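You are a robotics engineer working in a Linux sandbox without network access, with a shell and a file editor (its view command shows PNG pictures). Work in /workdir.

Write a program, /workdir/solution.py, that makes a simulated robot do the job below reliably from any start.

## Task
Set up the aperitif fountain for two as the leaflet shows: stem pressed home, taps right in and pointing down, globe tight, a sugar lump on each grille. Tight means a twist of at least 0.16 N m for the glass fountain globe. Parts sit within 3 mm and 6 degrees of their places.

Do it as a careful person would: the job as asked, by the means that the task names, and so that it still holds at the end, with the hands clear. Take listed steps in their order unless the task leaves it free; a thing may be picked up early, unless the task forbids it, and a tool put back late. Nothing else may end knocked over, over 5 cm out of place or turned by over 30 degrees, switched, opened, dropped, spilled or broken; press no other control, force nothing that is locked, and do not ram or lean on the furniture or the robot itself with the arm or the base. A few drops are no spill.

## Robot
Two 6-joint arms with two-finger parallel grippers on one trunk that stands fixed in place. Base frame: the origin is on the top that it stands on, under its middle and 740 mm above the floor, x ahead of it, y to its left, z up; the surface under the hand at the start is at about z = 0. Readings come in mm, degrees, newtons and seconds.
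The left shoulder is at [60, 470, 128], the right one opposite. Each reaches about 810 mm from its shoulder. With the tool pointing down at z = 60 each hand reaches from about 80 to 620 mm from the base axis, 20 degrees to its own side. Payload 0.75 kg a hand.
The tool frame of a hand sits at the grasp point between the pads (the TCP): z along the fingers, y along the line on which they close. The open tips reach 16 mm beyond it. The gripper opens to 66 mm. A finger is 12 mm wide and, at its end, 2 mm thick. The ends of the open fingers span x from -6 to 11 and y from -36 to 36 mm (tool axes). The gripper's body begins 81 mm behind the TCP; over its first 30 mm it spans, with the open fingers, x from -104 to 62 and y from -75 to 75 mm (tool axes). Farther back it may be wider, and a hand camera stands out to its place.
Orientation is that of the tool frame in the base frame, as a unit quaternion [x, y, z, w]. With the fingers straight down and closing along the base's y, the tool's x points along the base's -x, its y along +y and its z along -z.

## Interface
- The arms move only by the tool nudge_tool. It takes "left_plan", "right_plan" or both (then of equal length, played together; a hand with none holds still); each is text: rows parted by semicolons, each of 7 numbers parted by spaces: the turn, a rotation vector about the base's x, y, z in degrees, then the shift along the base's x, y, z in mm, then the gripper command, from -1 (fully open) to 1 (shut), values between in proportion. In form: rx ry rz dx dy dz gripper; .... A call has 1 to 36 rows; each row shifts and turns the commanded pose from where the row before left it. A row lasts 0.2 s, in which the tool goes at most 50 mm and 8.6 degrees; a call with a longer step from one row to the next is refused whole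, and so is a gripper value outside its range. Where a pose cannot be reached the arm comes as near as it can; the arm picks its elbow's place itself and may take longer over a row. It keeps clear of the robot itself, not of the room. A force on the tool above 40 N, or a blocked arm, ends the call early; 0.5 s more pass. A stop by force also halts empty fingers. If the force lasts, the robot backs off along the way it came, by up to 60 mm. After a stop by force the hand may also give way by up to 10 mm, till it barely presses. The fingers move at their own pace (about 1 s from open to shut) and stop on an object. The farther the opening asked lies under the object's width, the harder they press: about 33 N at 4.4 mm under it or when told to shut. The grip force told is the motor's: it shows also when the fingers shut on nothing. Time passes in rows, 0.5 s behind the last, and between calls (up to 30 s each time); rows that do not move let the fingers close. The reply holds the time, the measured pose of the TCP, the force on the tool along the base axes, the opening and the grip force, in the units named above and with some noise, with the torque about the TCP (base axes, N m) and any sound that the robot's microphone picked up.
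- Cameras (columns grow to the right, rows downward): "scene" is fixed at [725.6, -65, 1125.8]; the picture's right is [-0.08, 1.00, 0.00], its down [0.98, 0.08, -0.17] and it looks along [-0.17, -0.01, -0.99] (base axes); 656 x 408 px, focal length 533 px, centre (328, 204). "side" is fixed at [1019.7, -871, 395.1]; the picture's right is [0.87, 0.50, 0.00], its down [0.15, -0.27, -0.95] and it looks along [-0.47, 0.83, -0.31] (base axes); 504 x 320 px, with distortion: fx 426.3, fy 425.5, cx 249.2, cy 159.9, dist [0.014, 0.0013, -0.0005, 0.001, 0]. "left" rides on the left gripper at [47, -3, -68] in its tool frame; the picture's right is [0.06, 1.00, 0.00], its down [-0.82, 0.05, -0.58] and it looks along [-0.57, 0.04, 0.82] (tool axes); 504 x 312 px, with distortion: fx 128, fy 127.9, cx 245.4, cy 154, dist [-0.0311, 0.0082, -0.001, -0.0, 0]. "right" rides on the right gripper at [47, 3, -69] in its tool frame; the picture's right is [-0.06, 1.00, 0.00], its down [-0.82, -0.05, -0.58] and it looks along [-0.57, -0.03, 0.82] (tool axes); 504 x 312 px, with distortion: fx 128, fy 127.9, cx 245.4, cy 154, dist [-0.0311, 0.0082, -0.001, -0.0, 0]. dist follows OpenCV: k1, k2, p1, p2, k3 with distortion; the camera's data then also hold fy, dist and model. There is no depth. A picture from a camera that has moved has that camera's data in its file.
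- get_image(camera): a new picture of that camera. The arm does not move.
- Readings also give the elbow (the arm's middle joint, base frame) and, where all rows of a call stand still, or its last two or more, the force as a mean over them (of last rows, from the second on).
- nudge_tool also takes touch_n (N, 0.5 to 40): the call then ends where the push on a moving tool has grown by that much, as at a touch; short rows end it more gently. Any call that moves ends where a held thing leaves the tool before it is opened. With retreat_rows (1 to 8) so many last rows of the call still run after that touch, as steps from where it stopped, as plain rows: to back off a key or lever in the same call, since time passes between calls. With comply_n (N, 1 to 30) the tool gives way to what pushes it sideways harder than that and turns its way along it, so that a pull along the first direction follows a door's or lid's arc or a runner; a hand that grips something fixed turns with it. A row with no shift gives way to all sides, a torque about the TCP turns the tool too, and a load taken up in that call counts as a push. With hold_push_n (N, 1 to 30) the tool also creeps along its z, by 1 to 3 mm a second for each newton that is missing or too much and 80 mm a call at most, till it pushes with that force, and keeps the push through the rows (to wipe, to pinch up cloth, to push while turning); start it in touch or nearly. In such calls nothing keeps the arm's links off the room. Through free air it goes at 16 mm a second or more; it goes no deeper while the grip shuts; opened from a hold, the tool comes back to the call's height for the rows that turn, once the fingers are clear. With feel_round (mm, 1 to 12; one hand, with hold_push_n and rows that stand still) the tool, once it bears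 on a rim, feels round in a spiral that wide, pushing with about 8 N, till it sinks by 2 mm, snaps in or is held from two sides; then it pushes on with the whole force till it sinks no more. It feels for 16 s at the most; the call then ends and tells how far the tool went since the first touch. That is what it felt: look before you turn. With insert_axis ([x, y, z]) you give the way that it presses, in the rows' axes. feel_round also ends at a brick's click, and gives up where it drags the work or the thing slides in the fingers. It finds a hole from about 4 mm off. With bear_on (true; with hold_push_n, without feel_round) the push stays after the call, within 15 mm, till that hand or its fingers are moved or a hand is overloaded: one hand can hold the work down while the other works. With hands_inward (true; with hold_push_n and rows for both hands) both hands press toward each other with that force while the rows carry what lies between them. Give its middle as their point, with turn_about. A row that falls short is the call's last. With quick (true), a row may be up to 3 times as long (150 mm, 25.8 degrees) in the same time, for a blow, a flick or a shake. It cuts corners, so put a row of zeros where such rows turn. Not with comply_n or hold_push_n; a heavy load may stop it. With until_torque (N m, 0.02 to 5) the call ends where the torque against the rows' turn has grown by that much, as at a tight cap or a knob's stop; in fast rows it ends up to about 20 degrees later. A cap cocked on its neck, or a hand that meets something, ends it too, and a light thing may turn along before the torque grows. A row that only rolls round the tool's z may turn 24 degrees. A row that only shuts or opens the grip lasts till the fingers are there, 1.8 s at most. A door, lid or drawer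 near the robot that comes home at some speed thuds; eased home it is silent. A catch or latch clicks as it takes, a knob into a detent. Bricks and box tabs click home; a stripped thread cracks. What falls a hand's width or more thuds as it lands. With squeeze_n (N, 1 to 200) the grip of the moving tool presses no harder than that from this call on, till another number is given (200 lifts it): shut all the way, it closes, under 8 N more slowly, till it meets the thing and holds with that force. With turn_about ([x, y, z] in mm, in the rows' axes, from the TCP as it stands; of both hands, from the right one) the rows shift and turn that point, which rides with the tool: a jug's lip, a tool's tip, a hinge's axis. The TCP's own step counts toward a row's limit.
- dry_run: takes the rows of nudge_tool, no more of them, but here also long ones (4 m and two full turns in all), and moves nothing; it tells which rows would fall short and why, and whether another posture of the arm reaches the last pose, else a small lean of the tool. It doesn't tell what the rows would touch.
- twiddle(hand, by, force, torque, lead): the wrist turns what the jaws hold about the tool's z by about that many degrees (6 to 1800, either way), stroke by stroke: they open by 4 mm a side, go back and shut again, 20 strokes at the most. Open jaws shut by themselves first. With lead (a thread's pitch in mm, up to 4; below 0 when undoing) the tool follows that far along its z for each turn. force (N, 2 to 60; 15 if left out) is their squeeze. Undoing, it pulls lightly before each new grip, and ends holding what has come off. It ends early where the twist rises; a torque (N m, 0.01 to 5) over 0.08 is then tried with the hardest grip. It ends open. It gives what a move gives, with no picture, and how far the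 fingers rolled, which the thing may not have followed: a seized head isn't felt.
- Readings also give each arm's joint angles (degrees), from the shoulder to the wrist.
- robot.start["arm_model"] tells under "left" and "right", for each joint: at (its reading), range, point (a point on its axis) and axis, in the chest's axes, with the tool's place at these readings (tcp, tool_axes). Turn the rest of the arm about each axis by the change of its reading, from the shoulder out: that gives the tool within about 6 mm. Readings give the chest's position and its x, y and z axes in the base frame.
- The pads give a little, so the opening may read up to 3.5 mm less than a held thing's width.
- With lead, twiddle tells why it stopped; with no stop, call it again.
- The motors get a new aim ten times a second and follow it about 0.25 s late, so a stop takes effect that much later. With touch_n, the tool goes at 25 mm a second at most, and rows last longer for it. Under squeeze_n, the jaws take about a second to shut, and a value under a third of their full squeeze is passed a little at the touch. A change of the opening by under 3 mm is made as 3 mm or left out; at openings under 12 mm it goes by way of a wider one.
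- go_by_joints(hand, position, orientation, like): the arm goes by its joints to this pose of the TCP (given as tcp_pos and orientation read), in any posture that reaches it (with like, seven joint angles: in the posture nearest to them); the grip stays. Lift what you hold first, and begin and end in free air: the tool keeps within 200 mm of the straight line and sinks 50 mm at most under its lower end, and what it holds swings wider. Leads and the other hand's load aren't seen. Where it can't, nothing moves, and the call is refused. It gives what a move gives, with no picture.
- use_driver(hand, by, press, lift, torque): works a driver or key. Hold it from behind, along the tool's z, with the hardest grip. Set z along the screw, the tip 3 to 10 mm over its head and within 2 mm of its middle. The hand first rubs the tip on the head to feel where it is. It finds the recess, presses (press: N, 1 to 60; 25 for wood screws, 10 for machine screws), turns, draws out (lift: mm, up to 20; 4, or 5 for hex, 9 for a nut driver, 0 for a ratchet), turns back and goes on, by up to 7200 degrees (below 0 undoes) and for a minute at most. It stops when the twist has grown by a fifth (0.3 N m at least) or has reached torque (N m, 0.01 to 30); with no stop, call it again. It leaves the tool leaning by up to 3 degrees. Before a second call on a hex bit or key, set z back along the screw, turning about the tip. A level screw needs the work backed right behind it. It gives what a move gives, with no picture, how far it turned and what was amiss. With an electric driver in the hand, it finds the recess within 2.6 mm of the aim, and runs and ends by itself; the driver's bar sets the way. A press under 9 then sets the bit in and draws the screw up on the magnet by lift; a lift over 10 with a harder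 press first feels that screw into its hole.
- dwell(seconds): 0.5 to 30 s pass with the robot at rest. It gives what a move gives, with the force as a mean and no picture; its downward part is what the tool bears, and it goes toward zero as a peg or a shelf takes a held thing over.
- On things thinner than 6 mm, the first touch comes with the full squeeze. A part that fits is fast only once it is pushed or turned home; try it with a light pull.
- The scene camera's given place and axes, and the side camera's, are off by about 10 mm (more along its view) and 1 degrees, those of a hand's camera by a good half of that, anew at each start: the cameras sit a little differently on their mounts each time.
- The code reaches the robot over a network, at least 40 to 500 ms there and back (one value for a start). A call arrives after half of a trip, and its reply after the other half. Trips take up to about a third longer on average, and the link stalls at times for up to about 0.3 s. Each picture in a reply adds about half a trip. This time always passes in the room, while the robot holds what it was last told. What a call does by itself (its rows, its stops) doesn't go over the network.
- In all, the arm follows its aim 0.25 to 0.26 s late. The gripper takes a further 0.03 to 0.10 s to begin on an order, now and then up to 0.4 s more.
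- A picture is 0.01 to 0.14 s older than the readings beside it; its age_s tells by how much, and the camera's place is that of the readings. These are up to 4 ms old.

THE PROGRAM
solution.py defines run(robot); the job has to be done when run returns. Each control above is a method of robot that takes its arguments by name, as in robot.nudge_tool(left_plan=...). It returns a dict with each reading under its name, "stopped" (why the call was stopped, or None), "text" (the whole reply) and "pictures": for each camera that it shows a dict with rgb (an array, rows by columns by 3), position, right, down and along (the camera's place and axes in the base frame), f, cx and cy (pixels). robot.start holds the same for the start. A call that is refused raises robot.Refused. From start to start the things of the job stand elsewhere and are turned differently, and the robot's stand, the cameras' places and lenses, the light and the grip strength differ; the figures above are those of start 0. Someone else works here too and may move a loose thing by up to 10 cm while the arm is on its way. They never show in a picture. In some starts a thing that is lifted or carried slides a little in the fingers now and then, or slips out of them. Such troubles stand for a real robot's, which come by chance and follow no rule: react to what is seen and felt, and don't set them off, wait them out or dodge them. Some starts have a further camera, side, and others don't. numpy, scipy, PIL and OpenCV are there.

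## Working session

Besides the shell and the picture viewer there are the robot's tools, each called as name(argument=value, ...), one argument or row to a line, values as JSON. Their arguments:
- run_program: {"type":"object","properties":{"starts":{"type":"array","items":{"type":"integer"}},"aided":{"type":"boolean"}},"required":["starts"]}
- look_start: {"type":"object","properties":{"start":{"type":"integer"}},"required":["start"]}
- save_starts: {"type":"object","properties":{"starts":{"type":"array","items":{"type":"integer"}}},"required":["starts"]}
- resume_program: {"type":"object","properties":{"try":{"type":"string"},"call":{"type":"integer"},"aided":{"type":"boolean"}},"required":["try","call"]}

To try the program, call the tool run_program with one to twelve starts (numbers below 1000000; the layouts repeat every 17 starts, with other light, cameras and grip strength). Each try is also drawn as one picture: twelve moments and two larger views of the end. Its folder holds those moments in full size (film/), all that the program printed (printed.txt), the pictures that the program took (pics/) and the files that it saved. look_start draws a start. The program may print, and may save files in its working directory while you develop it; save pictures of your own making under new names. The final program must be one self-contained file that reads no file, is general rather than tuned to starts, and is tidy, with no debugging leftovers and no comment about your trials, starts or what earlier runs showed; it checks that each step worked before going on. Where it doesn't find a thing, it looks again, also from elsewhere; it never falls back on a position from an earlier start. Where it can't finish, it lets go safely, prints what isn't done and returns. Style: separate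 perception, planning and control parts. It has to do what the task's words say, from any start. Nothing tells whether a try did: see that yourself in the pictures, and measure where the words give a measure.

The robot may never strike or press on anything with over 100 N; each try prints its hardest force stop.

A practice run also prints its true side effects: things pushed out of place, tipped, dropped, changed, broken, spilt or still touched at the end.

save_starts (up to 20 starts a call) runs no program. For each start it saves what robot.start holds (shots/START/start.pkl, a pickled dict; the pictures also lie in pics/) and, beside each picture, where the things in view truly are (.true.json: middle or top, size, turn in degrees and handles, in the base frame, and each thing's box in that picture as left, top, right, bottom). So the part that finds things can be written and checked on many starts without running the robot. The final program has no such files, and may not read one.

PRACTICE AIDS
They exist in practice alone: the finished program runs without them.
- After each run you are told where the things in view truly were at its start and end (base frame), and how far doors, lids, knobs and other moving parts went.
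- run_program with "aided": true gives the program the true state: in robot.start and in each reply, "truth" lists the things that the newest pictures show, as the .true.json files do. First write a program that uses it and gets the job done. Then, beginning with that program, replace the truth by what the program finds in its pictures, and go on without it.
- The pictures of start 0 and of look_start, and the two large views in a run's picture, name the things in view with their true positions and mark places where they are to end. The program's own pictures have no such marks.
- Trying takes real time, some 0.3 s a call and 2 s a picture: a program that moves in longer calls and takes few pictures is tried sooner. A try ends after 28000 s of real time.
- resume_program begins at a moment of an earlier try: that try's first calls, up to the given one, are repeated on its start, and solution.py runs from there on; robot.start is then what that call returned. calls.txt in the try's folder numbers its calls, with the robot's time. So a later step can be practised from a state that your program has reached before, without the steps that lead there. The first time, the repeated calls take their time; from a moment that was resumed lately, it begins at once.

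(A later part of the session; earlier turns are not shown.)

```bash
cd /workdir; cat src/05_picture.py src/06_belief.py src/07_search.py
```

```text
# ======================================================================================
# Perception
# ======================================================================================

SIDES = ("left", "right")
OTHER = dict(zip(SIDES, SIDES[::-1]))


def read_tcp(reply, side):
    pose = shift(reply[side + "_tcp_pos"])
    pose[:3, :3] = Rotation.from_quat(reply[side + "_orientation"]).as_matrix()
    return pose


def camera_pose(data):
    return frame(data["position"], data["along"], data["right"])


def sample(image, pixels):
    """An image's values at pixels of any shape."""
    flat = pixels.reshape(-1, 2).astype(np.float32)
    grid = np.resize(flat, (len(flat) // 512 + 1, 512, 2))
    values = cv2.remap(image, grid, None, cv2.INTER_LINEAR, borderMode=cv2.BORDER_REPLICATE)
    return values.reshape(-1, *image.shape[2:])[:len(flat)].reshape(pixels.shape[:-1] + image.shape[2:])


def blurred(image, size):
    return cv2.GaussianBlur(image.astype(np.float32), (0, 0), size)


def disc(radius):
    return cv2.getStructuringElement(cv2.MORPH_ELLIPSE, (2 * int(radius) + 1,) * 2)


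class Layer:
    """An image of three channels in which edges are sought."""

    ORIENTATIONS = 8

    def __init__(self, image):
        self.image, self._responses = image, {}

    def edges_across(self, pixels, normals, shades, reach, count=4):
        """The strongest edges across each pixel: their offsets along its normal, and their strengths.

        Where shade is 1 only edges count that get darker along the normal, where -1 brighter.
        """
        steps = np.arange(-reach - 1, reach + 1.01, 0.5)
        sideways = np.stack([-normals[:, 1], normals[:, 0]], 1)
        line = pixels[:, None] + steps[:, None] * normals[:, None]
        before, middle, after = (sample(self.image, line + s * sideways[:, None]) for s in (-1, 0, 1))
        profile = (before + middle + after) / 3
        change = profile[:, 2:] - profile[:, :-2]
        slope = np.where(change.sum(2) * shades[:, None] > 0, 0, norm(change))
        askew = norm(after - before)[:, 1:-1] / 2
        left, peak, right = slope[:, :-2], slope[:, 1:-1], slope[:, 2:]
        strength = np.where((peak >= left) & (peak > right), peak - 1.2 * askew[:, 1:-1], 0)
        offsets = steps[2:-2] + 0.25 * (right - left) / np.maximum(2 * peak - left - right, 1e-3)
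        best = np.argsort(-strength, 1)[:, :count]
        return np.take_along_axis(offsets, best, 1), np.maximum(np.take_along_axis(strength, best, 1), 0)

    def response(self, spread):
        """For each orientation and pixel, how sure it is that such an edge lies within spread of it."""
        if spread not in self._responses:
            if spread == 0:
                dx, dy = (cv2.Sobel(self.image, cv2.CV_32F, *order, scale=0.125) for order in ((1, 0), (0, 1)))
                xx, xy, yy = (cv2.transform(product, np.ones((1, 3))) for product in (dx * dx, 2 * dx * dy, dy * dy))
                spokes = turn(Z, np.arange(self.ORIENTATIONS) * 180 / self.ORIENTATIONS)[:, :2, 0].astype(np.float32)
                slopes = np.sqrt(np.abs([xx * c * c + xy * c * s + yy * s * s for c, s in spokes]))
                clear = np.maximum(slopes - 1.5 * np.roll(slopes, self.ORIENTATIONS // 2, 0) - 1.5, 0)
                maps = clear / (clear + 6)
            else:
                maps = np.stack([blurred(cv2.dilate(m, disc(spread)), 0.6 * spread) for m in self.response(0)])
            maps[:, [0, -1]] = maps[:, :, [0, -1]] = maps.mean()
            self._responses[spread] = maps
        return self._responses[spread]

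    def respond(self, pixels, normals, spread):
        """The response at pixels to edges with those normals."""
        bins = np.round(heading(normals) / 180 * self.ORIENTATIONS).astype(int) % self.ORIENTATIONS
        u, v = (np.clip(pixels[..., i] + 0.5, 0, self.image.shape[1 - i] - 1).astype(int) for i in (0, 1))
        return self.response(spread)[bins, v, u]


class Picture:
    """One picture with its lens and its colours."""

    def __init__(self, camera, data):
        self.camera = camera
        self.rgb = np.asarray(data["rgb"], np.float32)
        self.size = np.array(self.rgb.shape[1::-1])
        self.focal = np.array([data["f"], data.get("fy", data["f"])])
        self.centre = np.array([data["cx"], data["cy"]]) - 0.5
        self.lens = np.asarray(data.get("dist", np.zeros(5)), float)
        self.pose = camera_pose(data)

    def pixels(self, points):
        """Where points given in the camera's axes appear; far outside for those behind it."""
        depth = np.maximum(points[..., 2], 1e-3)
        x, y = np.clip(points[..., 0] / depth, -4, 4), np.clip(points[..., 1] / depth, -4, 4)
        k1, k2, p1, p2, _ = self.lens
        r2 = x * x + y * y
        bent = 1 + r2 * (k1 + k2 * r2)
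        u = x * bent + 2 * p1 * x * y + p2 * (r2 + 2 * x * x)
        v = y * bent + 2 * p2 * x * y + p1 * (r2 + 2 * y * y)
        return np.stack([u, v], -1) * self.focal + self.centre

    def project(self, points):
        return self.pixels(apply(inverse(self.pose), points))

    def rays(self, pixels):
        """The directions, in outer axes, in which pixels look."""
        pixels = np.asarray(pixels, float)
        flat = (pixels - self.centre) / self.focal
        ones = np.ones(flat.shape[:-1] + (1,))
        for _ in range(6):
            flat = flat + 0.9 * (pixels - self.pixels(np.concatenate([flat, ones], -1))) / self.focal
        return unit(np.concatenate([flat, ones], -1)) @ self.pose[:3, :3].T

    def on_plane(self, pixels, z):
        rays = self.rays(pixels)
        return place(self.pose) + rays * ((z - self.pose[2, 3]) / np.minimum(rays[..., 2:], -1e-3))

    def inside(self, pixels, margin=3):
        return np.all((pixels > margin) & (pixels < self.size - 1 - margin), -1)

    def tints(self):
        """Two maps that do not depend on brightness: warmth (wood 1, board -1, grey 0) and greenness."""
        rgb = blurred(self.rgb, 0.8) + 1
        shares = (rgb / rgb.sum(2, keepdims=True))[::2, ::2].reshape(-1, 3)
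        redness, lit = shares[:, 0] - shares[:, 2], rgb[::2, ::2].max(2).ravel() > 70
        wood, blue = (np.median(np.vstack([shares[lit & chosen], [usual] * 60]), 0) for chosen, usual in (
            (redness > 0.13, (0.45, 0.33, 0.22)), (redness < -0.09, (0.24, 0.34, 0.42))))
        mix = cv2.transform(rgb, np.linalg.inv([wood, blue, unit(np.cross(blue, wood))]).T)
        total = np.maximum(mix[..., 0] + mix[..., 1], 1)
        return (mix[..., 0] - mix[..., 1]) / total, mix[..., 2] / np.maximum(total, 220)

    def standout(self):
        """How surely each pixel shows something other than table or board, from 0 to 1."""
        warmth, green = self.tints
        return blurred(np.clip(np.maximum((0.8 - np.abs(warmth)) / 0.4, (green - 0.006) / 0.012), 0, 1), 1)

    def colours(self):
        return Layer(blurred(self.rgb, 0.6))

    def greenery(self):
        """The faint green of glass, which shows its outline before any background."""
        return Layer(cv2.merge([2600 * np.clip(self.tints[1], -0.02, 0.04)] * 3))


class Edges:
    """The edges that a body should show in a picture, and those found near them."""

    FAINT = 6.0     # the contrast of an edge that is half trusted

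    def __init__(self, picture, shape, pose, blockers=(), spacing=2.0):
        eye = place(picture.pose)
        self.picture, self.layer = picture, picture.greenery if shape.glassy else picture.colours
        local, tangents, outward = shape.outline(apply(inverse(pose), eye))
        points, tangents, outward = apply(pose, local), tangents @ pose[:3, :3].T, outward @ pose[:3, :3].T
        tangents *= np.where((np.cross(points - eye, tangents) * outward).sum(1) < 0, -1, 1)[:, None]
        pixels = picture.project(points)
        runs = (picture.project(points + 0.1 * tangents) - pixels) / 0.1
        lengths = norm(runs) * shape.step
        keep = picture.inside(pixels) & (np.cumsum(np.minimum(lengths / spacing, 1)) % 1 < lengths / spacing)
        for other, at in blockers:
            middle = apply(at, other.middle) - eye
            rays = points - eye
            nearest = rays * np.clip(rays @ middle / (rays * rays).sum(1), 0, 1)[:, None]
            test = keep & (norm(nearest - middle) < other.radius)
            keep[test] = ~other.hides(apply(inverse(at), eye), apply(inverse(at), points[test]), slack=0.1)
        self.local, self.pixels, self.contours = local[keep], pixels[keep], outward[keep].any(1)
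        self.normals = unit(runs[keep] @ [[0, 1], [-1, 0]])
        self.shades = shape.shade * self.contours
        self.count = keep.sum()

    def search(self, reach):
        self.offsets, self.strengths = self.layer.edges_across(self.pixels, self.normals, self.shades, reach)
        return self

    def across(self, points):
        return ((self.picture.project(points) - self.pixels) * self.normals).sum(-1)

    def rows(self, pose):
        """How far each edge moves across itself, in pixels, with the body's motion."""
        points = apply(pose, self.local)
        probes = self.across(points + 0.05 * np.eye(4, 3)[:, None])
        pull = (probes[:3] - probes[3]).T / 0.05
        return np.hstack([pull, np.cross(points, pull)])

    def measure(self, pose, width):
        """Residuals in pixels, their weights, and their change with the body's motion."""
        misses = self.offsets - self.across(apply(pose, self.local))[:, None]
        trust = self.strengths ** 2 / (self.strengths ** 2 + self.FAINT ** 2)
        merit = trust * np.sqrt(self.strengths) * np.exp(-0.5 * (misses / width) ** 2)
        rows, best = np.arange(self.count), merit.argmax(1)
        residuals = misses[rows, best]
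        weights = trust[rows, best] / (1 + (residuals / width) ** 2) ** 2 * np.where(self.contours, 1, 0.6)
        return residuals, weights, self.rows(pose)

    def match(self, pose):
        """The share of the edges that are found where the pose puts them."""
        return self.measure(pose, 1.2)[1].sum() / np.where(self.contours, 1, 0.6).sum()


class Belief:
    """The joint uncertainty of everything that is estimated: an extended Kalman filter."""

    SIZE = 180

    def __init__(self):
        self.error = np.zeros(self.SIZE)
        self.covariance = np.zeros((self.SIZE, self.SIZE))
        self.members = []

    def claim(self, member, sigma):
        first = self.members[-1].slot.stop if self.members else 0
        self.members.append(member)
        member.slot = slice(first, first + len(sigma))
        self.forget(member.slot, np.diag(np.square(sigma)))

    def forget(self, slot, covariance):
        self.covariance[slot], self.covariance[:, slot] = 0, 0
        self.covariance[slot, slot] = covariance

    def propose(self, link, information, pull):
        """Tries the error that best explains a measured motion; link takes errors to that motion."""
        cross = self.covariance @ link.T
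        gain = np.linalg.inv(np.eye(len(link)) + information @ link @ cross)
        self.error = cross @ gain @ (pull + information @ link @ self.error)

    def accept(self, link, information):
        cross = self.covariance @ link.T
        self.covariance -= cross @ np.linalg.solve(np.eye(len(link)) + information @ link @ cross, information) @ cross.T
        self.covariance = (self.covariance + self.covariance.T) / 2
        for member in self.members:
            member.absorb(self.error[member.slot])
        self.discard()

    def discard(self):
        self.error = np.zeros(self.SIZE)


class Frame:
    """A pose that is estimated, relative to a parent or to the room."""

    def __init__(self, belief, local, sigma, parent=None):
        self.belief, self.local, self.parent = belief, local, parent
        belief.claim(self, sigma)

    def absorb(self, error):
        self.local = nudged(self.local, error) if error.any() else self.local

    def pose(self):
        error = self.belief.error[self.slot]
        local = nudged(self.local, error) if error.any() else self.local
        return self.parent.pose() @ local if self.parent else local

    def motion(self):
        """The motion of space with which it moves for each error of the belief, as columns."""
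        if not self.parent:
            columns, outer = np.zeros((6, self.belief.SIZE)), np.eye(4)
        else:
            columns, outer = self.parent.motion(), self.parent.pose()
        columns[:, self.slot] += carried(outer) @ twists(self.local)
        return columns

    def _spread(self, sigma, axes):
        """The covariance of steps of that size in some axes, which are given in the room."""
        if axes is None:
            return np.diag(np.square(sigma))
        inner = inverse(self.parent.pose()) @ axes if self.parent else axes
        steps = np.linalg.solve(twists(self.local), carried(inner) @ twists(np.eye(4))) * sigma
        return steps @ steps.T

    def reset(self, parent, pose, sigma, axes=None):
        """Puts it at a pose in the room, from now on carried by that parent."""
        self.parent = parent
        self.local = inverse(parent.pose()) @ pose if parent else pose
        self.belief.forget(self.slot, self._spread(sigma, axes))

    def loosen(self, sigma, axes=None):
        self.belief.covariance[self.slot, self.slot] += self._spread(sigma, axes)

    def doubt(self, other, point):
        """How uncertain the place of a point on it is, seen from another frame."""
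        link = self.motion() - other.motion()
        link = link[:3] + np.cross(link[3:].T, point).T
        return np.sqrt(np.trace(link @ self.belief.covariance @ link.T))


class Linkage:
    """The true place of an arm's end: each joint is read with an offset, and the arm stands shifted."""

    def __init__(self, belief, arm):
        self.belief, self.arm = belief, arm
        self.values = np.zeros(9)
        self.joints, self.rest = np.zeros(6), np.eye(4)
        belief.claim(self, [0.7, 0.7, 0.7, 3, 3, 3, 9, 9, 5])

    @property
    def offsets(self):
        return (self.values + self.belief.error[self.slot])[:6]

    @property
    def stand(self):
        return shift((self.values + self.belief.error[self.slot])[6:])

    def absorb(self, error):
        self.values = self.values + error

    def read(self, joints, tcp):
        self.joints, self.rest = joints, inverse(self.arm.tcp(joints)) @ tcp

    def pose(self):
        return self.stand @ self.arm.tcp(self.joints + self.offsets) @ self.rest

    def motion(self):
        columns = np.zeros((6, self.belief.SIZE))
        columns[:, self.slot] = np.hstack([carried(self.stand) @ self.arm.joint_twists(self.joints + self.offsets),
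                                           np.eye(6)[:, :3]])
        return columns


class Tool(Frame):
    """The true TCP. It wanders a little about the end of its linkage as the arm moves."""

    WANDER = np.array([0.9, 0.9, 0.9, 0.2, 0.2, 0.2])
    OPEN = 66.0

    def __init__(self, belief, arm):
        super().__init__(belief, np.eye(4), self.WANDER, Linkage(belief, arm))
        self.gap = self.OPEN

    def read(self, joints, tcp, gap):
        kept = np.exp(-np.abs(joints - self.parent.joints).sum() / 60)
        self.local = nudged(np.eye(4), kept * difference(self.local, np.eye(4)))
        self.belief.covariance[self.slot] *= kept
        self.belief.covariance[:, self.slot] *= kept
        self.loosen(self.WANDER * np.sqrt(1 - kept ** 2))
        self.parent.read(joints, tcp)
        self.gap = gap

    def fingers(self):
        return [(shape, self.pose() @ shift(Y * side * self.gap / 2)) for side, shape in FINGERS.items()]


class Body(Frame):
    """A thing in the room."""

    def __init__(self, belief, kind, pose, sigma):
        super().__init__(belief, pose, sigma)
        self.kind, self.shape = kind, kind.shape
        self.known = True       # false while it has to be looked for
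        self.match = None       # the share of its edges that the last picture showed where expected
        self.inspected = False  # whether it has been seen from close by since it was last moved
        self.seat = None

    def middle(self):
        return apply(self.pose(), self.shape.middle)

    def seen(self):
        return (self.match or 0) > self.kind.least_match


def edge_information(residuals, weights, rows, contours, most=40, noise=0.45, swelling=0.3):
    """What edges tell about a motion, as information matrix and pull.

    Edges next to each other share their errors, so no more than some of them count; and the
    whole contour may look swollen or shrunk by blur.
    """
    weights = weights * min(1, most / max(weights.sum(), 1e-6)) / noise ** 2
    rows = np.column_stack([rows, contours])
    information, pull = rows.T @ (rows * weights[:, None]), rows.T @ (weights * residuals)
    share = information[:-1, -1] / (information[-1, -1] + swelling ** -2)
    return information[:-1, :-1] - np.outer(share, information[-1, :-1]), pull[:-1] - share * pull[-1]


def cross_entropy(score, size, spreads, count=300):
    """The best point of a score over standard normal variables, sought with ever sharper responses."""
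    random = np.random.default_rng(0)
    mean, covariance = np.zeros(size), np.eye(size) * 1.5
    for spread in spreads:
        samples = random.multivariate_normal(mean, covariance, count)
        samples[0] = mean
        elite = samples[np.argsort(-score(samples, spread))[:count // 12]]
        mean, covariance = elite.mean(0), np.cov(elite.T) * 1.3 + np.eye(size) * 2e-4
    return mean


def sight(body, camera, picture, blockers):
    """Fits a body's edges in a picture and lets the belief learn from it if they match.

    Gives the share of the edges that match, or None if too little of the body is in view.
    """
    belief = body.belief
    picture.pose = camera.pose()
    edges = Edges(picture, body.shape, body.pose(), blockers)
    if edges.count < 14:
        return None
    link = body.motion() - camera.motion()
    values, vectors = np.linalg.eigh(link @ belief.covariance @ link.T)
    root = vectors * np.sqrt(np.maximum(values, 1e-14))
    blur = np.sqrt(np.mean(np.square(edges.rows(body.pose()) @ root).sum(1)))
    if blur > 1.6:
        centre = shift(body.middle())
        steps = np.linalg.solve(twists(centre), root)
        thinned = slice(None, None, 1 + edges.count // 120)
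        points, normals = apply(inverse(centre) @ body.pose(), edges.local[thinned]), edges.normals[thinned]

        def score(samples, spread):
            pixels = picture.pixels(apply(inverse(picture.pose) @ nudged(centre, samples @ steps.T), points))
            return edges.layer.respond(pixels, normals, spread).mean(1) - 0.003 * np.square(samples).sum(1)

        best = cross_entropy(score, 6, [s for s in (6, 6, 4, 4, 2, 2, 1, 1) if s < 1.3 * blur])
        belief.error = belief.covariance @ link.T @ np.linalg.lstsq(root.T, best, rcond=None)[0]
    for reach, width in ((5, 2.2), (3, 1.2), (2, 0.8))[int(blur < 0.8):]:
        picture.pose = camera.pose()
        edges = Edges(picture, body.shape, body.pose(), blockers)
        if edges.count < 10:
            belief.discard()
            return None
        edges.search(reach)
        for _ in range(2):
            information, pull = edge_information(*edges.measure(body.pose(), width), edges.contours)
            belief.propose(link, information, pull)
            picture.pose = camera.pose()
    match = edges.match(body.pose())
    surprise = norm(np.linalg.lstsq(root, link @ belief.error, rcond=None)[0])
    if match > body.kind.least_match and surprise < 6.5:
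        belief.accept(link, information)
    else:
        belief.discard()
        match = min(match, body.kind.least_match)
    picture.pose = camera.pose()
    return match


def lying_poses(kind, step):
    """Ways in which a thing can lie with its middle over the origin, on the plane z = 0."""
    poses = []
    for up in kind.ups:
        upright = inverse(frame(np.zeros(3), up, X if abs(unit(up)[0]) < 0.7 else Z)) @ shift(-kind.shape.middle)
        upright = shift(-Z * apply(upright, kind.shape.hull)[:, 2].min()) @ upright
        same = angle_between(kind.alike[:, :3, :3] @ up, up) < 1
        poses.extend(turn(Z, np.arange(0, 360 / same.sum(), step if same.sum() < 5 else 360)) @ upright)
    return poses


def fitness(edges, pixels, spread):
    """How well edges at those pixels agree with the picture's edges and with what stands out in it."""
    picture, rim = edges.picture, edges.contours
    inner, outer = (sample(picture.standout, pixels[..., rim, :] + s * edges.normals[rim]) for s in (-1.5, 2))
    return edges.layer.respond(pixels, edges.normals, spread).mean(-1) + (inner - outer).sum(-1) / max(rim.sum(), 1)


def polish(kind, pose, views):
    """Fits a pose to the edges in several views: pairs of a picture and what may hide things in it.

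    Gives the pose, its covariance, the share of edges that match, and a score to compare fits by.
    """
    middle, first = shift(kind.shape.middle), pose
    prior = np.diag(np.array([6, 6, 5, 14, 14, 14.0]) ** -2)
    for reach, width in ((6, 3), (4, 2), (3, 1.2), (2, 0.8)):
        seen = [Edges(picture, kind.shape, pose, blockers) for picture, blockers in views]
        seen = [edges.search(reach) for edges in seen if edges.count > 5]
        for _ in range(2):
            information, pull = prior.copy(), -prior @ difference(pose @ middle, first @ middle)
            for edges in seen:
                residuals, weights, rows = edges.measure(pose, width)
                more = edge_information(residuals, weights, rows @ twists(pose @ middle), edges.contours)
                information, pull = information + more[0], pull + more[1]
            pose = nudged(pose @ middle, np.linalg.solve(information, pull)) @ inverse(middle)
    if not seen:
        return pose, np.linalg.inv(information), 0, 0
    shares = unit([edges.count for edges in seen]) ** 2
    match = shares @ [edges.match(pose) for edges in seen]
    score = shares @ [fitness(edges, edges.picture.project(apply(pose, edges.local)), 0) for edges in seen]
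    return pose, np.linalg.inv(information), match, match + score / 2


def search_pose(kind, spot, views, reach=9):
    """The best fit of a thing that lies near a spot on what bears it."""
    steps = np.arange(-reach, reach + 1, 3)
    shifts = spot + np.array(list(itertools.product(steps, steps, (-3, 3, 9))))
    guesses = []
    for pose in lying_poses(kind, 8 if kind.shape.radius > 60 else 15):
        scores = np.zeros(len(shifts))
        for picture, blockers in views:
            edges = Edges(picture, kind.shape, shift(spot) @ pose, blockers, spacing=3)
            if edges.count > 5:
                scores += fitness(edges, picture.project(apply(pose, edges.local) + shifts[:, None]), 1)
        guesses.append((scores.max(), shift(shifts[scores.argmax()]) @ pose))
    chosen = []
    for _, pose in sorted(guesses, key=lambda guess: -guess[0]):
        if len(chosen) < 8 and all(distance(pose @ kind.alike, other)[1].min() > 20 for other in chosen):
            chosen.append(pose)
    return max((polish(kind, pose, views) for pose in chosen), key=lambda fit: fit[3])
```

```bash
cd /workdir; cat src/08_room.py src/09_space.py src/10_grasp.py
```

```text
class Room:
    """What is known of the hands, the cameras and the things on the table."""

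    def __init__(self, start):
        self.belief = Belief()
        self.tools = {side: Tool(self.belief, Arm(start, side)) for side in SIDES}
        self.cameras = {"scene": Frame(self.belief, camera_pose(start["pictures"]["scene"]), [10, 10, 16, 1, 1, 1])}
        self.mounts = {side: inverse(read_tcp(start, side)) @ camera_pose(start["pictures"][side]) for side in SIDES}
        for side, tool in self.tools.items():
            self.cameras[side] = Frame(self.belief, self.mounts[side], [6, 6, 6, 0.5, 0.5, 0.5], tool)
        self.jaws = Body(self.belief, Kind("finger", FINGERS[1]), np.eye(4), np.zeros(6))
        self.bodies, self.clutter = [], []
        self.read(start)

    def read(self, reply):
        for side, tool in self.tools.items():
            joints, tcp = np.delete(reply[side + "_joint angles"], 2), read_tcp(reply, side)
            finer = tool.parent.arm.nearest(tcp, joints)
            if np.abs(finer - joints).max() < 0.25:
                joints = (joints + finer) / 2
            tool.read(joints, tcp, reply[side + "_finger_gap"])

    def read_camera(self, camera, data):
        """A hand's picture tells where that hand has crept to since the last readings."""
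        if camera in SIDES:
            linkage = self.tools[camera].parent
            linkage.read(linkage.joints, camera_pose(data) @ inverse(self.mounts[camera]))

    def add(self, kind, pose, sigma):
        self.bodies.append(Body(self.belief, kind, pose, sigma))
        return self.bodies[-1]

    def arm_as_balls(self, side, at_tool):
        linkage = self.tools[side].parent
        centres, radii, _ = arm_balls(linkage.arm, linkage.joints + linkage.offsets, at_tool)
        return Balls(apply(linkage.stand, centres), radii), np.eye(4)

    def blockers(self, camera, but=None):
        """All that may hide something from a camera."""
        found = [(body.shape, body.pose()) for body in self.bodies if body is not but and body.known and not body.shape.glassy]
        for side, tool in self.tools.items():
            found += tool.fingers() + ([] if side == camera else [self.arm_as_balls(side, GRIPPER_BALLS)])
        return found

    def calibrate_mount(self, picture):
        """Finds where a hand's camera sits, from the dark fingers in its picture."""
        tool, camera = self.tools[picture.camera], self.cameras[picture.camera]
        dark = 1 / (1 + np.exp((picture.rgb.max(2) - 85) / 10))
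        for size, spreads in ((4, (8, 8, 5, 5, 3, 3, 2, 2)), (1.6, (3, 3, 2, 2))):
            picture.pose = camera.pose()
            seen = [(Edges(picture, shape, pose, spacing=5), pose) for shape, pose in tool.fingers()]
            points = np.vstack([apply(pose, edges.local[edges.contours]) for edges, pose in seen])
            normals = np.vstack([edges.normals[edges.contours] for edges, _ in seen])

            def score(samples, spread):
                pixels = picture.project(points - size * samples[:, None])
                inner, outer = (sample(blurred(dark, spread), pixels + normals * spread * s) for s in (-1.2, 1.2))
                return (inner - outer).mean(1)

            camera.reset(tool, shift(size * cross_entropy(score, 3, spreads)) @ picture.pose, [1.5] * 3 + [0.45] * 3)
        matches = []
        for shape, pose in tool.fingers() * 2:
            self.jaws.shape = shape
            self.jaws.reset(tool, pose, [0.15] * 3 + [0.1] * 3)
            matches.append(sight(self.jaws, camera, picture, []) or 0)
        return min(matches[2:]) > self.jaws.kind.least_match

    def see(self, picture, bodies=None):
        """Learns from a picture, beginning with the largest things in it."""
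        camera = self.cameras[picture.camera]
        picture.pose = camera.pose()

        def looming(body):
            return body.shape.radius / norm(body.middle() - place(picture.pose))

        bodies = [body for body in bodies or self.bodies if body.known and body.kind is not LEAFLET]
        for body in sorted(bodies, key=lambda b: (b.kind not in FLAT, -looming(b))):
            body.match = None
            if looming(body) * picture.focal[0] > 6:
                body.match = sight(body, camera, picture, self.blockers(picture.camera, body))

    def ground(self, point):
        """The height of the board or the table under a point."""
        boards = [body for body in self.bodies if body.kind in BOARDS.values()]
        return BOARD_TOP * any(np.all(np.abs(apply(inverse(b.pose()), point)[:2]) < (145, 135)) for b in boards)


# ======================================================================================
# Planning
# ======================================================================================

class Space:
    """Where one arm is free to go, as the room is believed to be now. Joint angles are the true ones."""

    def __init__(self, room, side, ignored=(), alone=False):
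        self.side, self.tool = side, room.tools[side]
        self.arm = copy.copy(self.tool.parent.arm)
        self.arm.shoulder = apply(self.tool.parent.stand, self.arm.shoulder)
        self.joints = self.tool.parent.joints + self.tool.parent.offsets
        self.load = np.zeros((0, 5))
        self.obstacles = list(room.clutter)
        for body in room.bodies:
            if body.parent is self.tool:
                self.carry(body.kind, body.local)
            elif body not in ignored and body.known:
                self.obstacles.append((body.shape, body.pose()))
        if not alone:
            self.obstacles.append(room.arm_as_balls(OTHER[side], gripper_balls(room.tools[OTHER[side]].gap)))

    def carry(self, kind, pose_in_tool):
        self.load = np.column_stack([apply(pose_in_tool, kind.balls[:, :3]), kind.balls[:, 3:]])

    def postures(self, poses):
        """The joint angles for tool poses, well away from limits and singularities; else NaN."""
        joints = self.arm.solve(poses)[0]
        good = np.all((joints > self.arm.limits[:, 0] + 9) & (joints < self.arm.limits[:, 1] - 9), -1)
        return np.where((good & (joints[..., 2] > 31) & (joints[..., 4] > 17))[..., None], joints, np.nan)

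    @staticmethod
    def strain(joints):
        """A cost that grows toward a stretched elbow, a straight wrist and the ends of the rolls."""
        def under(value, comfortable, span):
            return np.square(np.maximum(comfortable - value, 0) / span)

        rolls = under(-np.abs(joints[..., 3]), -110, 50) + under(-np.abs(joints[..., 5]), -140, 30)
        return np.nan_to_num(under(joints[..., 2], 58, 20) + under(joints[..., 4], 38, 16) + rolls, nan=np.inf)

    def slack(self, joints, gap, loaded=False, most=40.0):
        """How much room the arm has beyond its margins, in each of many postures."""
        flat = np.reshape(joints, (-1, 6))
        result, reached = np.full(len(flat), -np.inf), np.flatnonzero(~np.isnan(flat[:, 0]))
        at_tool = np.vstack([gripper_balls(gap), self.load]) if loaded else gripper_balls(gap)
        for chunk in np.array_split(reached, 1 + len(reached) // 400) if len(reached) else ():
            centres, radii, margins = arm_balls(self.arm, flat[chunk], at_tool)
            keep_off = np.broadcast_to(radii + margins, centres.shape[:-1])
            free = np.minimum(centres[..., 2] - keep_off, most)
            for shape, pose in self.obstacles:
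                near = norm(centres - apply(pose, shape.middle)) - shape.radius - keep_off < free
                if near.any():
                    room = shape.clearance(apply(inverse(pose), centres[near])) - keep_off[near]
                    free[near] = np.minimum(free[near], room)
            result[chunk] = free.min(1)
        return result.reshape(np.shape(joints)[:-1])

    def _passable(self, starts, ends, gap, wanted):
        """Whether straight joint moves keep clear; wanted gives the slack needed for each TCP place."""
        count = int(np.clip(np.abs(ends - starts).max() / 2.5, 4, 45))
        path = starts + np.linspace(0, 1, count + 1)[1:, None, None] * (ends - starts)
        return np.all(self.slack(path, gap, True, 25) >= wanted(place(self.arm.tcp(path))), 0)

    def route(self, goal, gap):
        """Postures, straight between which the arm and its load get to the goal; None if there are none."""
        ends = np.array([self.joints, goal])
        places, slacks = place(self.arm.tcp(ends)), self.slack(ends, gap, True) - 2
        random = np.random.default_rng(0)
        for comfort, growth in ((22, 0.25), (9, 0.1)):
            def wanted(tcp):
                return np.minimum(comfort, (slacks + growth * norm(tcp[..., None, :] - places)).min(-1))

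            if self._passable(ends[:1], ends[1:], gap, wanted)[0]:
                return [goal]
            for spread in (0.4, 1, 1.6):
                between = ends[0] + random.uniform(0, 1, (60, 1)) * (ends[1] - ends[0])
                vias = between + spread * random.normal([0, -14, 0, 0, 0, 0], [12, 12, 16, 18, 16, 18], (60, 6))
                vias = self.postures(self.arm.tcp(vias))
                vias = vias[self.slack(vias, gap, True) > comfort]
                if not len(vias):
                    continue
                cost = norm((vias[:, None] - ends) * [2, 2, 1.5, 1, 1, 0.7])
                leaving, arriving = (np.flatnonzero(self._passable(end[None], vias, gap, wanted)) for end in ends)
                pairs = sorted(itertools.product(leaving, arriving),
                               key=lambda p: cost[p[0], 0] + cost[p[1], 1] + 1.5 * norm(vias[p[0]] - vias[p[1]]))
                for a, b in pairs[:12]:
                    if a == b or self._passable(vias[[a]], vias[[b]], gap, wanted)[0]:
                        return [vias[a], vias[b], goal]
        return None

    def views(self, point, reach, keep_off):
        """Postures in which the hand's camera sees a point from that far, and the directions it looks in."""
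        tilts = [(0, 0)] + list(itertools.product((18, 34, 50, 66, 80), range(0, 360, 30)))
        turns = np.array([turn(Z, bearing) @ turn(Y, 180 - tilt) @ turn(Z, roll)
                          for tilt, bearing in tilts for roll in range(0, 360, 30)])
        aim = unit([-0.22, 0, 1])
        joints = self.postures(shift(point) @ turns @ shift(-EYE - reach * aim))
        good = self.slack(joints, Tool.OPEN, True) > keep_off
        return joints[good], turns[good, :3, :3] @ aim


def plan_view(room, side, point, reach, earlier=(), keep_off=12, but=None):
    """The best posture to see a point from, and its line of sight, which differs from earlier ones."""
    space = Space(room, side)
    blockers = [(shape, inverse(at)) for shape, at in room.blockers(side, but)]
    around_it = point + 14 * np.vstack([np.eye(3), -np.eye(3), np.zeros((2, 3))])
    best = (np.inf, None, None)
    for more in range(0, 150, 30):
        if more / 25 > best[0]:
            break
        joints, sights = space.views(point, reach + more, keep_off)
        costs = space.strain(joints) + norm(joints - space.joints) / 200 + more / 25
        costs += angle_between(sights, -Z) / (45 if len(earlier) else 25)
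        for line in earlier:
            costs += 6 * np.square(sights @ unit(line)) ** 2
        for i in np.argsort(costs)[:30]:
            if costs[i] < best[0]:
                eye, near = point - sights[i] * (reach + more), around_it - sights[i] * 24
                hidden = np.any([shape.hides(apply(at, eye), apply(at, near)) for shape, at in blockers], 0)
                best = min(best, (costs[i] + 6 * hidden.mean(), joints[i], sights[i]), key=lambda view: view[0])
    return best[1:]


PAD_X = 2.0         # the middle of the pads along the tool's x
HOVER = 19.0        # how far before the mouth of its seat a carried part first stops
BACK_OFF = 38.0     # how far behind a grip the open hand begins and ends


def opening_for(width, taking=True):
    return min(width + (15 if taking else 8), Tool.OPEN)


@functools.cache
def grips(kind):
    """The ways to take a thing: TCP poses in its axes, the widths held, the pinches' middles, and costs."""
    turns = (turn(Z, [0, 180])[:, None] @ turn(Y, np.arange(0, 360, 10))).reshape(-1, 4, 4)
    found = []
    for (middle, axis, width, cost), depth in itertools.product(kind.pinches, (3, 7, 11)):
        poses = frame(middle, axis, Z if abs(axis[2]) < 0.7 else X) @ turn(X, 90) @ turns @ shift([-PAD_X, 0, -depth])
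        for gap, back, needed in ((width + 3.5, 0, 0), *((opening_for(width), back, 1.5) for back in (0, 10, 22))):
            balls = gripper_balls(gap)
            room = kind.shape.clearance(apply(poses @ shift(-back * Z), balls[:, :3])) - balls[:, 3]
            poses = poses[np.all(room > needed + (balls[:, 4] > 2) * 3, 1)]
        found.extend((pose, width, middle, cost + (depth - 3) ** 2 / 130) for pose in poses)
    return [np.array(column) for column in zip(*found)]


class Stop:
    """Tool poses at which a thing might be taken or left, each with the ways to and from it."""

    def __init__(self, space, poses, way, watched=None):
        """poses has a row for each grip; way is the thing's shift to or from there, watched a point to keep in view."""
        self.space, self.taking = space, watched is None
        self.joints = space.postures(np.stack([poses, poses @ shift(-BACK_OFF * Z), shift(way) @ poses]))
        self.costs = np.max(space.strain(self.joints) * np.array([1, 0.7, 0.7])[:, None, None], 0)
        if watched is not None:
            aside = angle_between(apply(inverse(poses), watched) - EYE, GAZE)
            self.costs += np.clip((aside - 36) / 10, 0, 1.5)

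    def best(self, row, width):
        """The cost and the column of the best pose in a row that keeps clear of everything."""
        columns = np.flatnonzero(self.costs[row] < np.inf)
        there, behind, under_way = self.joints[:, row, columns]
        opened = self.space.slack(np.stack([there, (2 * there + behind) / 3, behind]), opening_for(width, self.taking)).min(0)
        slack = np.minimum(opened, self.space.slack(under_way, width))
        costs = np.where(slack > 0, self.costs[row, columns] + np.square(np.maximum(7 - slack, 0) / 6), np.inf)
        return costs.min(), columns[costs.argmin()]


@dataclasses.dataclass
class Transfer:
    """How one hand takes a thing to a goal. The thing's axes are first changed to alike ones."""
    cost: float
    side: str = None
    alike: np.ndarray = None
    grip: np.ndarray = None     # the TCP in the thing's axes
    middle: np.ndarray = None   # the point between the pads, in the tool's axes
    width: float = None
    goal: np.ndarray = None


def plan_transfer(space, kind, pose, goals, way, lift=45 * Z, limit=np.inf):
    """The best way for one arm to take a thing from its pose to one of some goals, which it nears from way."""
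    poses, widths, middles, costs = grips(kind)
    ends = (goals[:, None] @ kind.alike).reshape(-1, 4, 4)
    take = Stop(space, pose @ kind.alike @ poses[:, None], lift)
    leave = Stop(space, ends @ poses[:, None], way, apply(goals[0], FITS[kind].tip))
    least = costs + take.costs.min(1) + leave.costs.min(1)
    best = Transfer(limit)
    for row in np.argsort(least):
        if least[row] >= best.cost - 0.15:
            break
        taking, variant = take.best(row, widths[row])
        if costs[row] + taking + leave.costs[row].min() < best.cost:
            leaving, end = leave.best(row, widths[row])
            if costs[row] + taking + leaving < best.cost:
                turned = kind.alike[end % len(kind.alike)]
                best = Transfer(costs[row] + taking + leaving, space.side, kind.alike[variant] @ inverse(turned),
                                turned @ poses[row], apply(inverse(poses[row]), middles[row]), widths[row],
                                goals[end // len(kind.alike)])
    return best


def plan_seating(room, part, seat):
    """The best transfer of a part to a seat, by either hand."""
    fit, best = FITS[part.kind], Transfer(np.inf)
    way = seat.pose()[:3, :3] @ fit.way * (fit.depth + HOVER)
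    for side in SIDES:
        plan = plan_transfer(Space(room, side, [part], alone=True), part.kind, part.pose(), seat.pose()[None], way, limit=best.cost)
        best = plan if plan.side else best
    return best


def plan_plinth(room, plinth):
    """A transfer that slides the plinth to where the arms reach both of its ends well; None if it may stay."""
    spaces = [Space(room, side, [plinth], alone=True) for side in SIDES]
    shifts = np.array([(x, y, 0) for x in range(0, -130, -10) for y in range(-60, 61, 15)], float)
    goals = shift(shifts) @ plinth.pose()
    slants = turn(Z, [90, -90])[:, None] @ turn(Y, 180 - 46) @ HALF_TURN
    tools = (HALF_TURN @ shift([RING_X, 0, 115]))[:, None] @ slants.reshape(-1, 4, 4)
    left, right = (np.minimum(space.strain(space.postures(goals[:, None, None] @ tools)).min(2), 4) for space in spaces)
    costs = (left + right[:, ::-1]).min(1) + np.where(shifts.any(1), 0.5 + norm(shifts) / 90, 0)
    outline = np.column_stack([rounded(250, 120, (45, 29)), np.full(28, 4)])
    rim = apply(plinth.pose(), np.vstack([along(a, b, 8) for a, b in zip(outline, np.roll(outline, 1, 0))]))

    def clearance(move):
        points = np.vstack([rim + move, rim + move + 14 * Z])
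        return min(shape.clearance(apply(inverse(pose), points)).min() for shape, pose in spaces[0].obstacles)

    for i in np.argsort(costs):
        if not shifts[i].any():
            return None
        if all(clearance(move) > min(clearance(0) - 1, 18) for move in [shifts[i], *along(0 * Z, shifts[i], 15)]):
            plans = [plan_transfer(space, PLINTH, plinth.pose(), goals[[i]], 0 * Z, 0 * Z) for space in spaces]
            if any(plan.side for plan in plans):
                return min(plans, key=lambda plan: plan.cost)
    return None


def plan_stroke(space, pose, choices, costs):
    """The longest turn, clockwise about the z of a pose, that one of some grips allows.

    Gives that grip as it is at the beginning, and the angle.
    """
    step, count = 6, 60
    turned = turn(Z, -step * np.arange(count)) @ choices[:, None]
    joints = space.postures(pose @ turned)
    good = space.strain(joints) < 1.3
    good[good] = space.slack(joints[good], Tool.OPEN) > 5
    onward = good & np.roll(good, -1, 1) & (np.abs(np.roll(joints, -1, 1) - joints).max(2) < 3 * step)
    runs = np.cumprod([np.roll(onward, -i, 1) for i in range(20)], 0)
    strains = np.minimum(space.strain(joints), 9)
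    merit = sum(run * (1 - 0.4 * np.roll(strains, -i, 1)) for i, run in enumerate(runs)) - 8 * costs[:, None]
    row, first = np.unravel_index(merit.argmax(), merit.shape)
    return turned[row, first], step * runs[:, row, first].sum()
```

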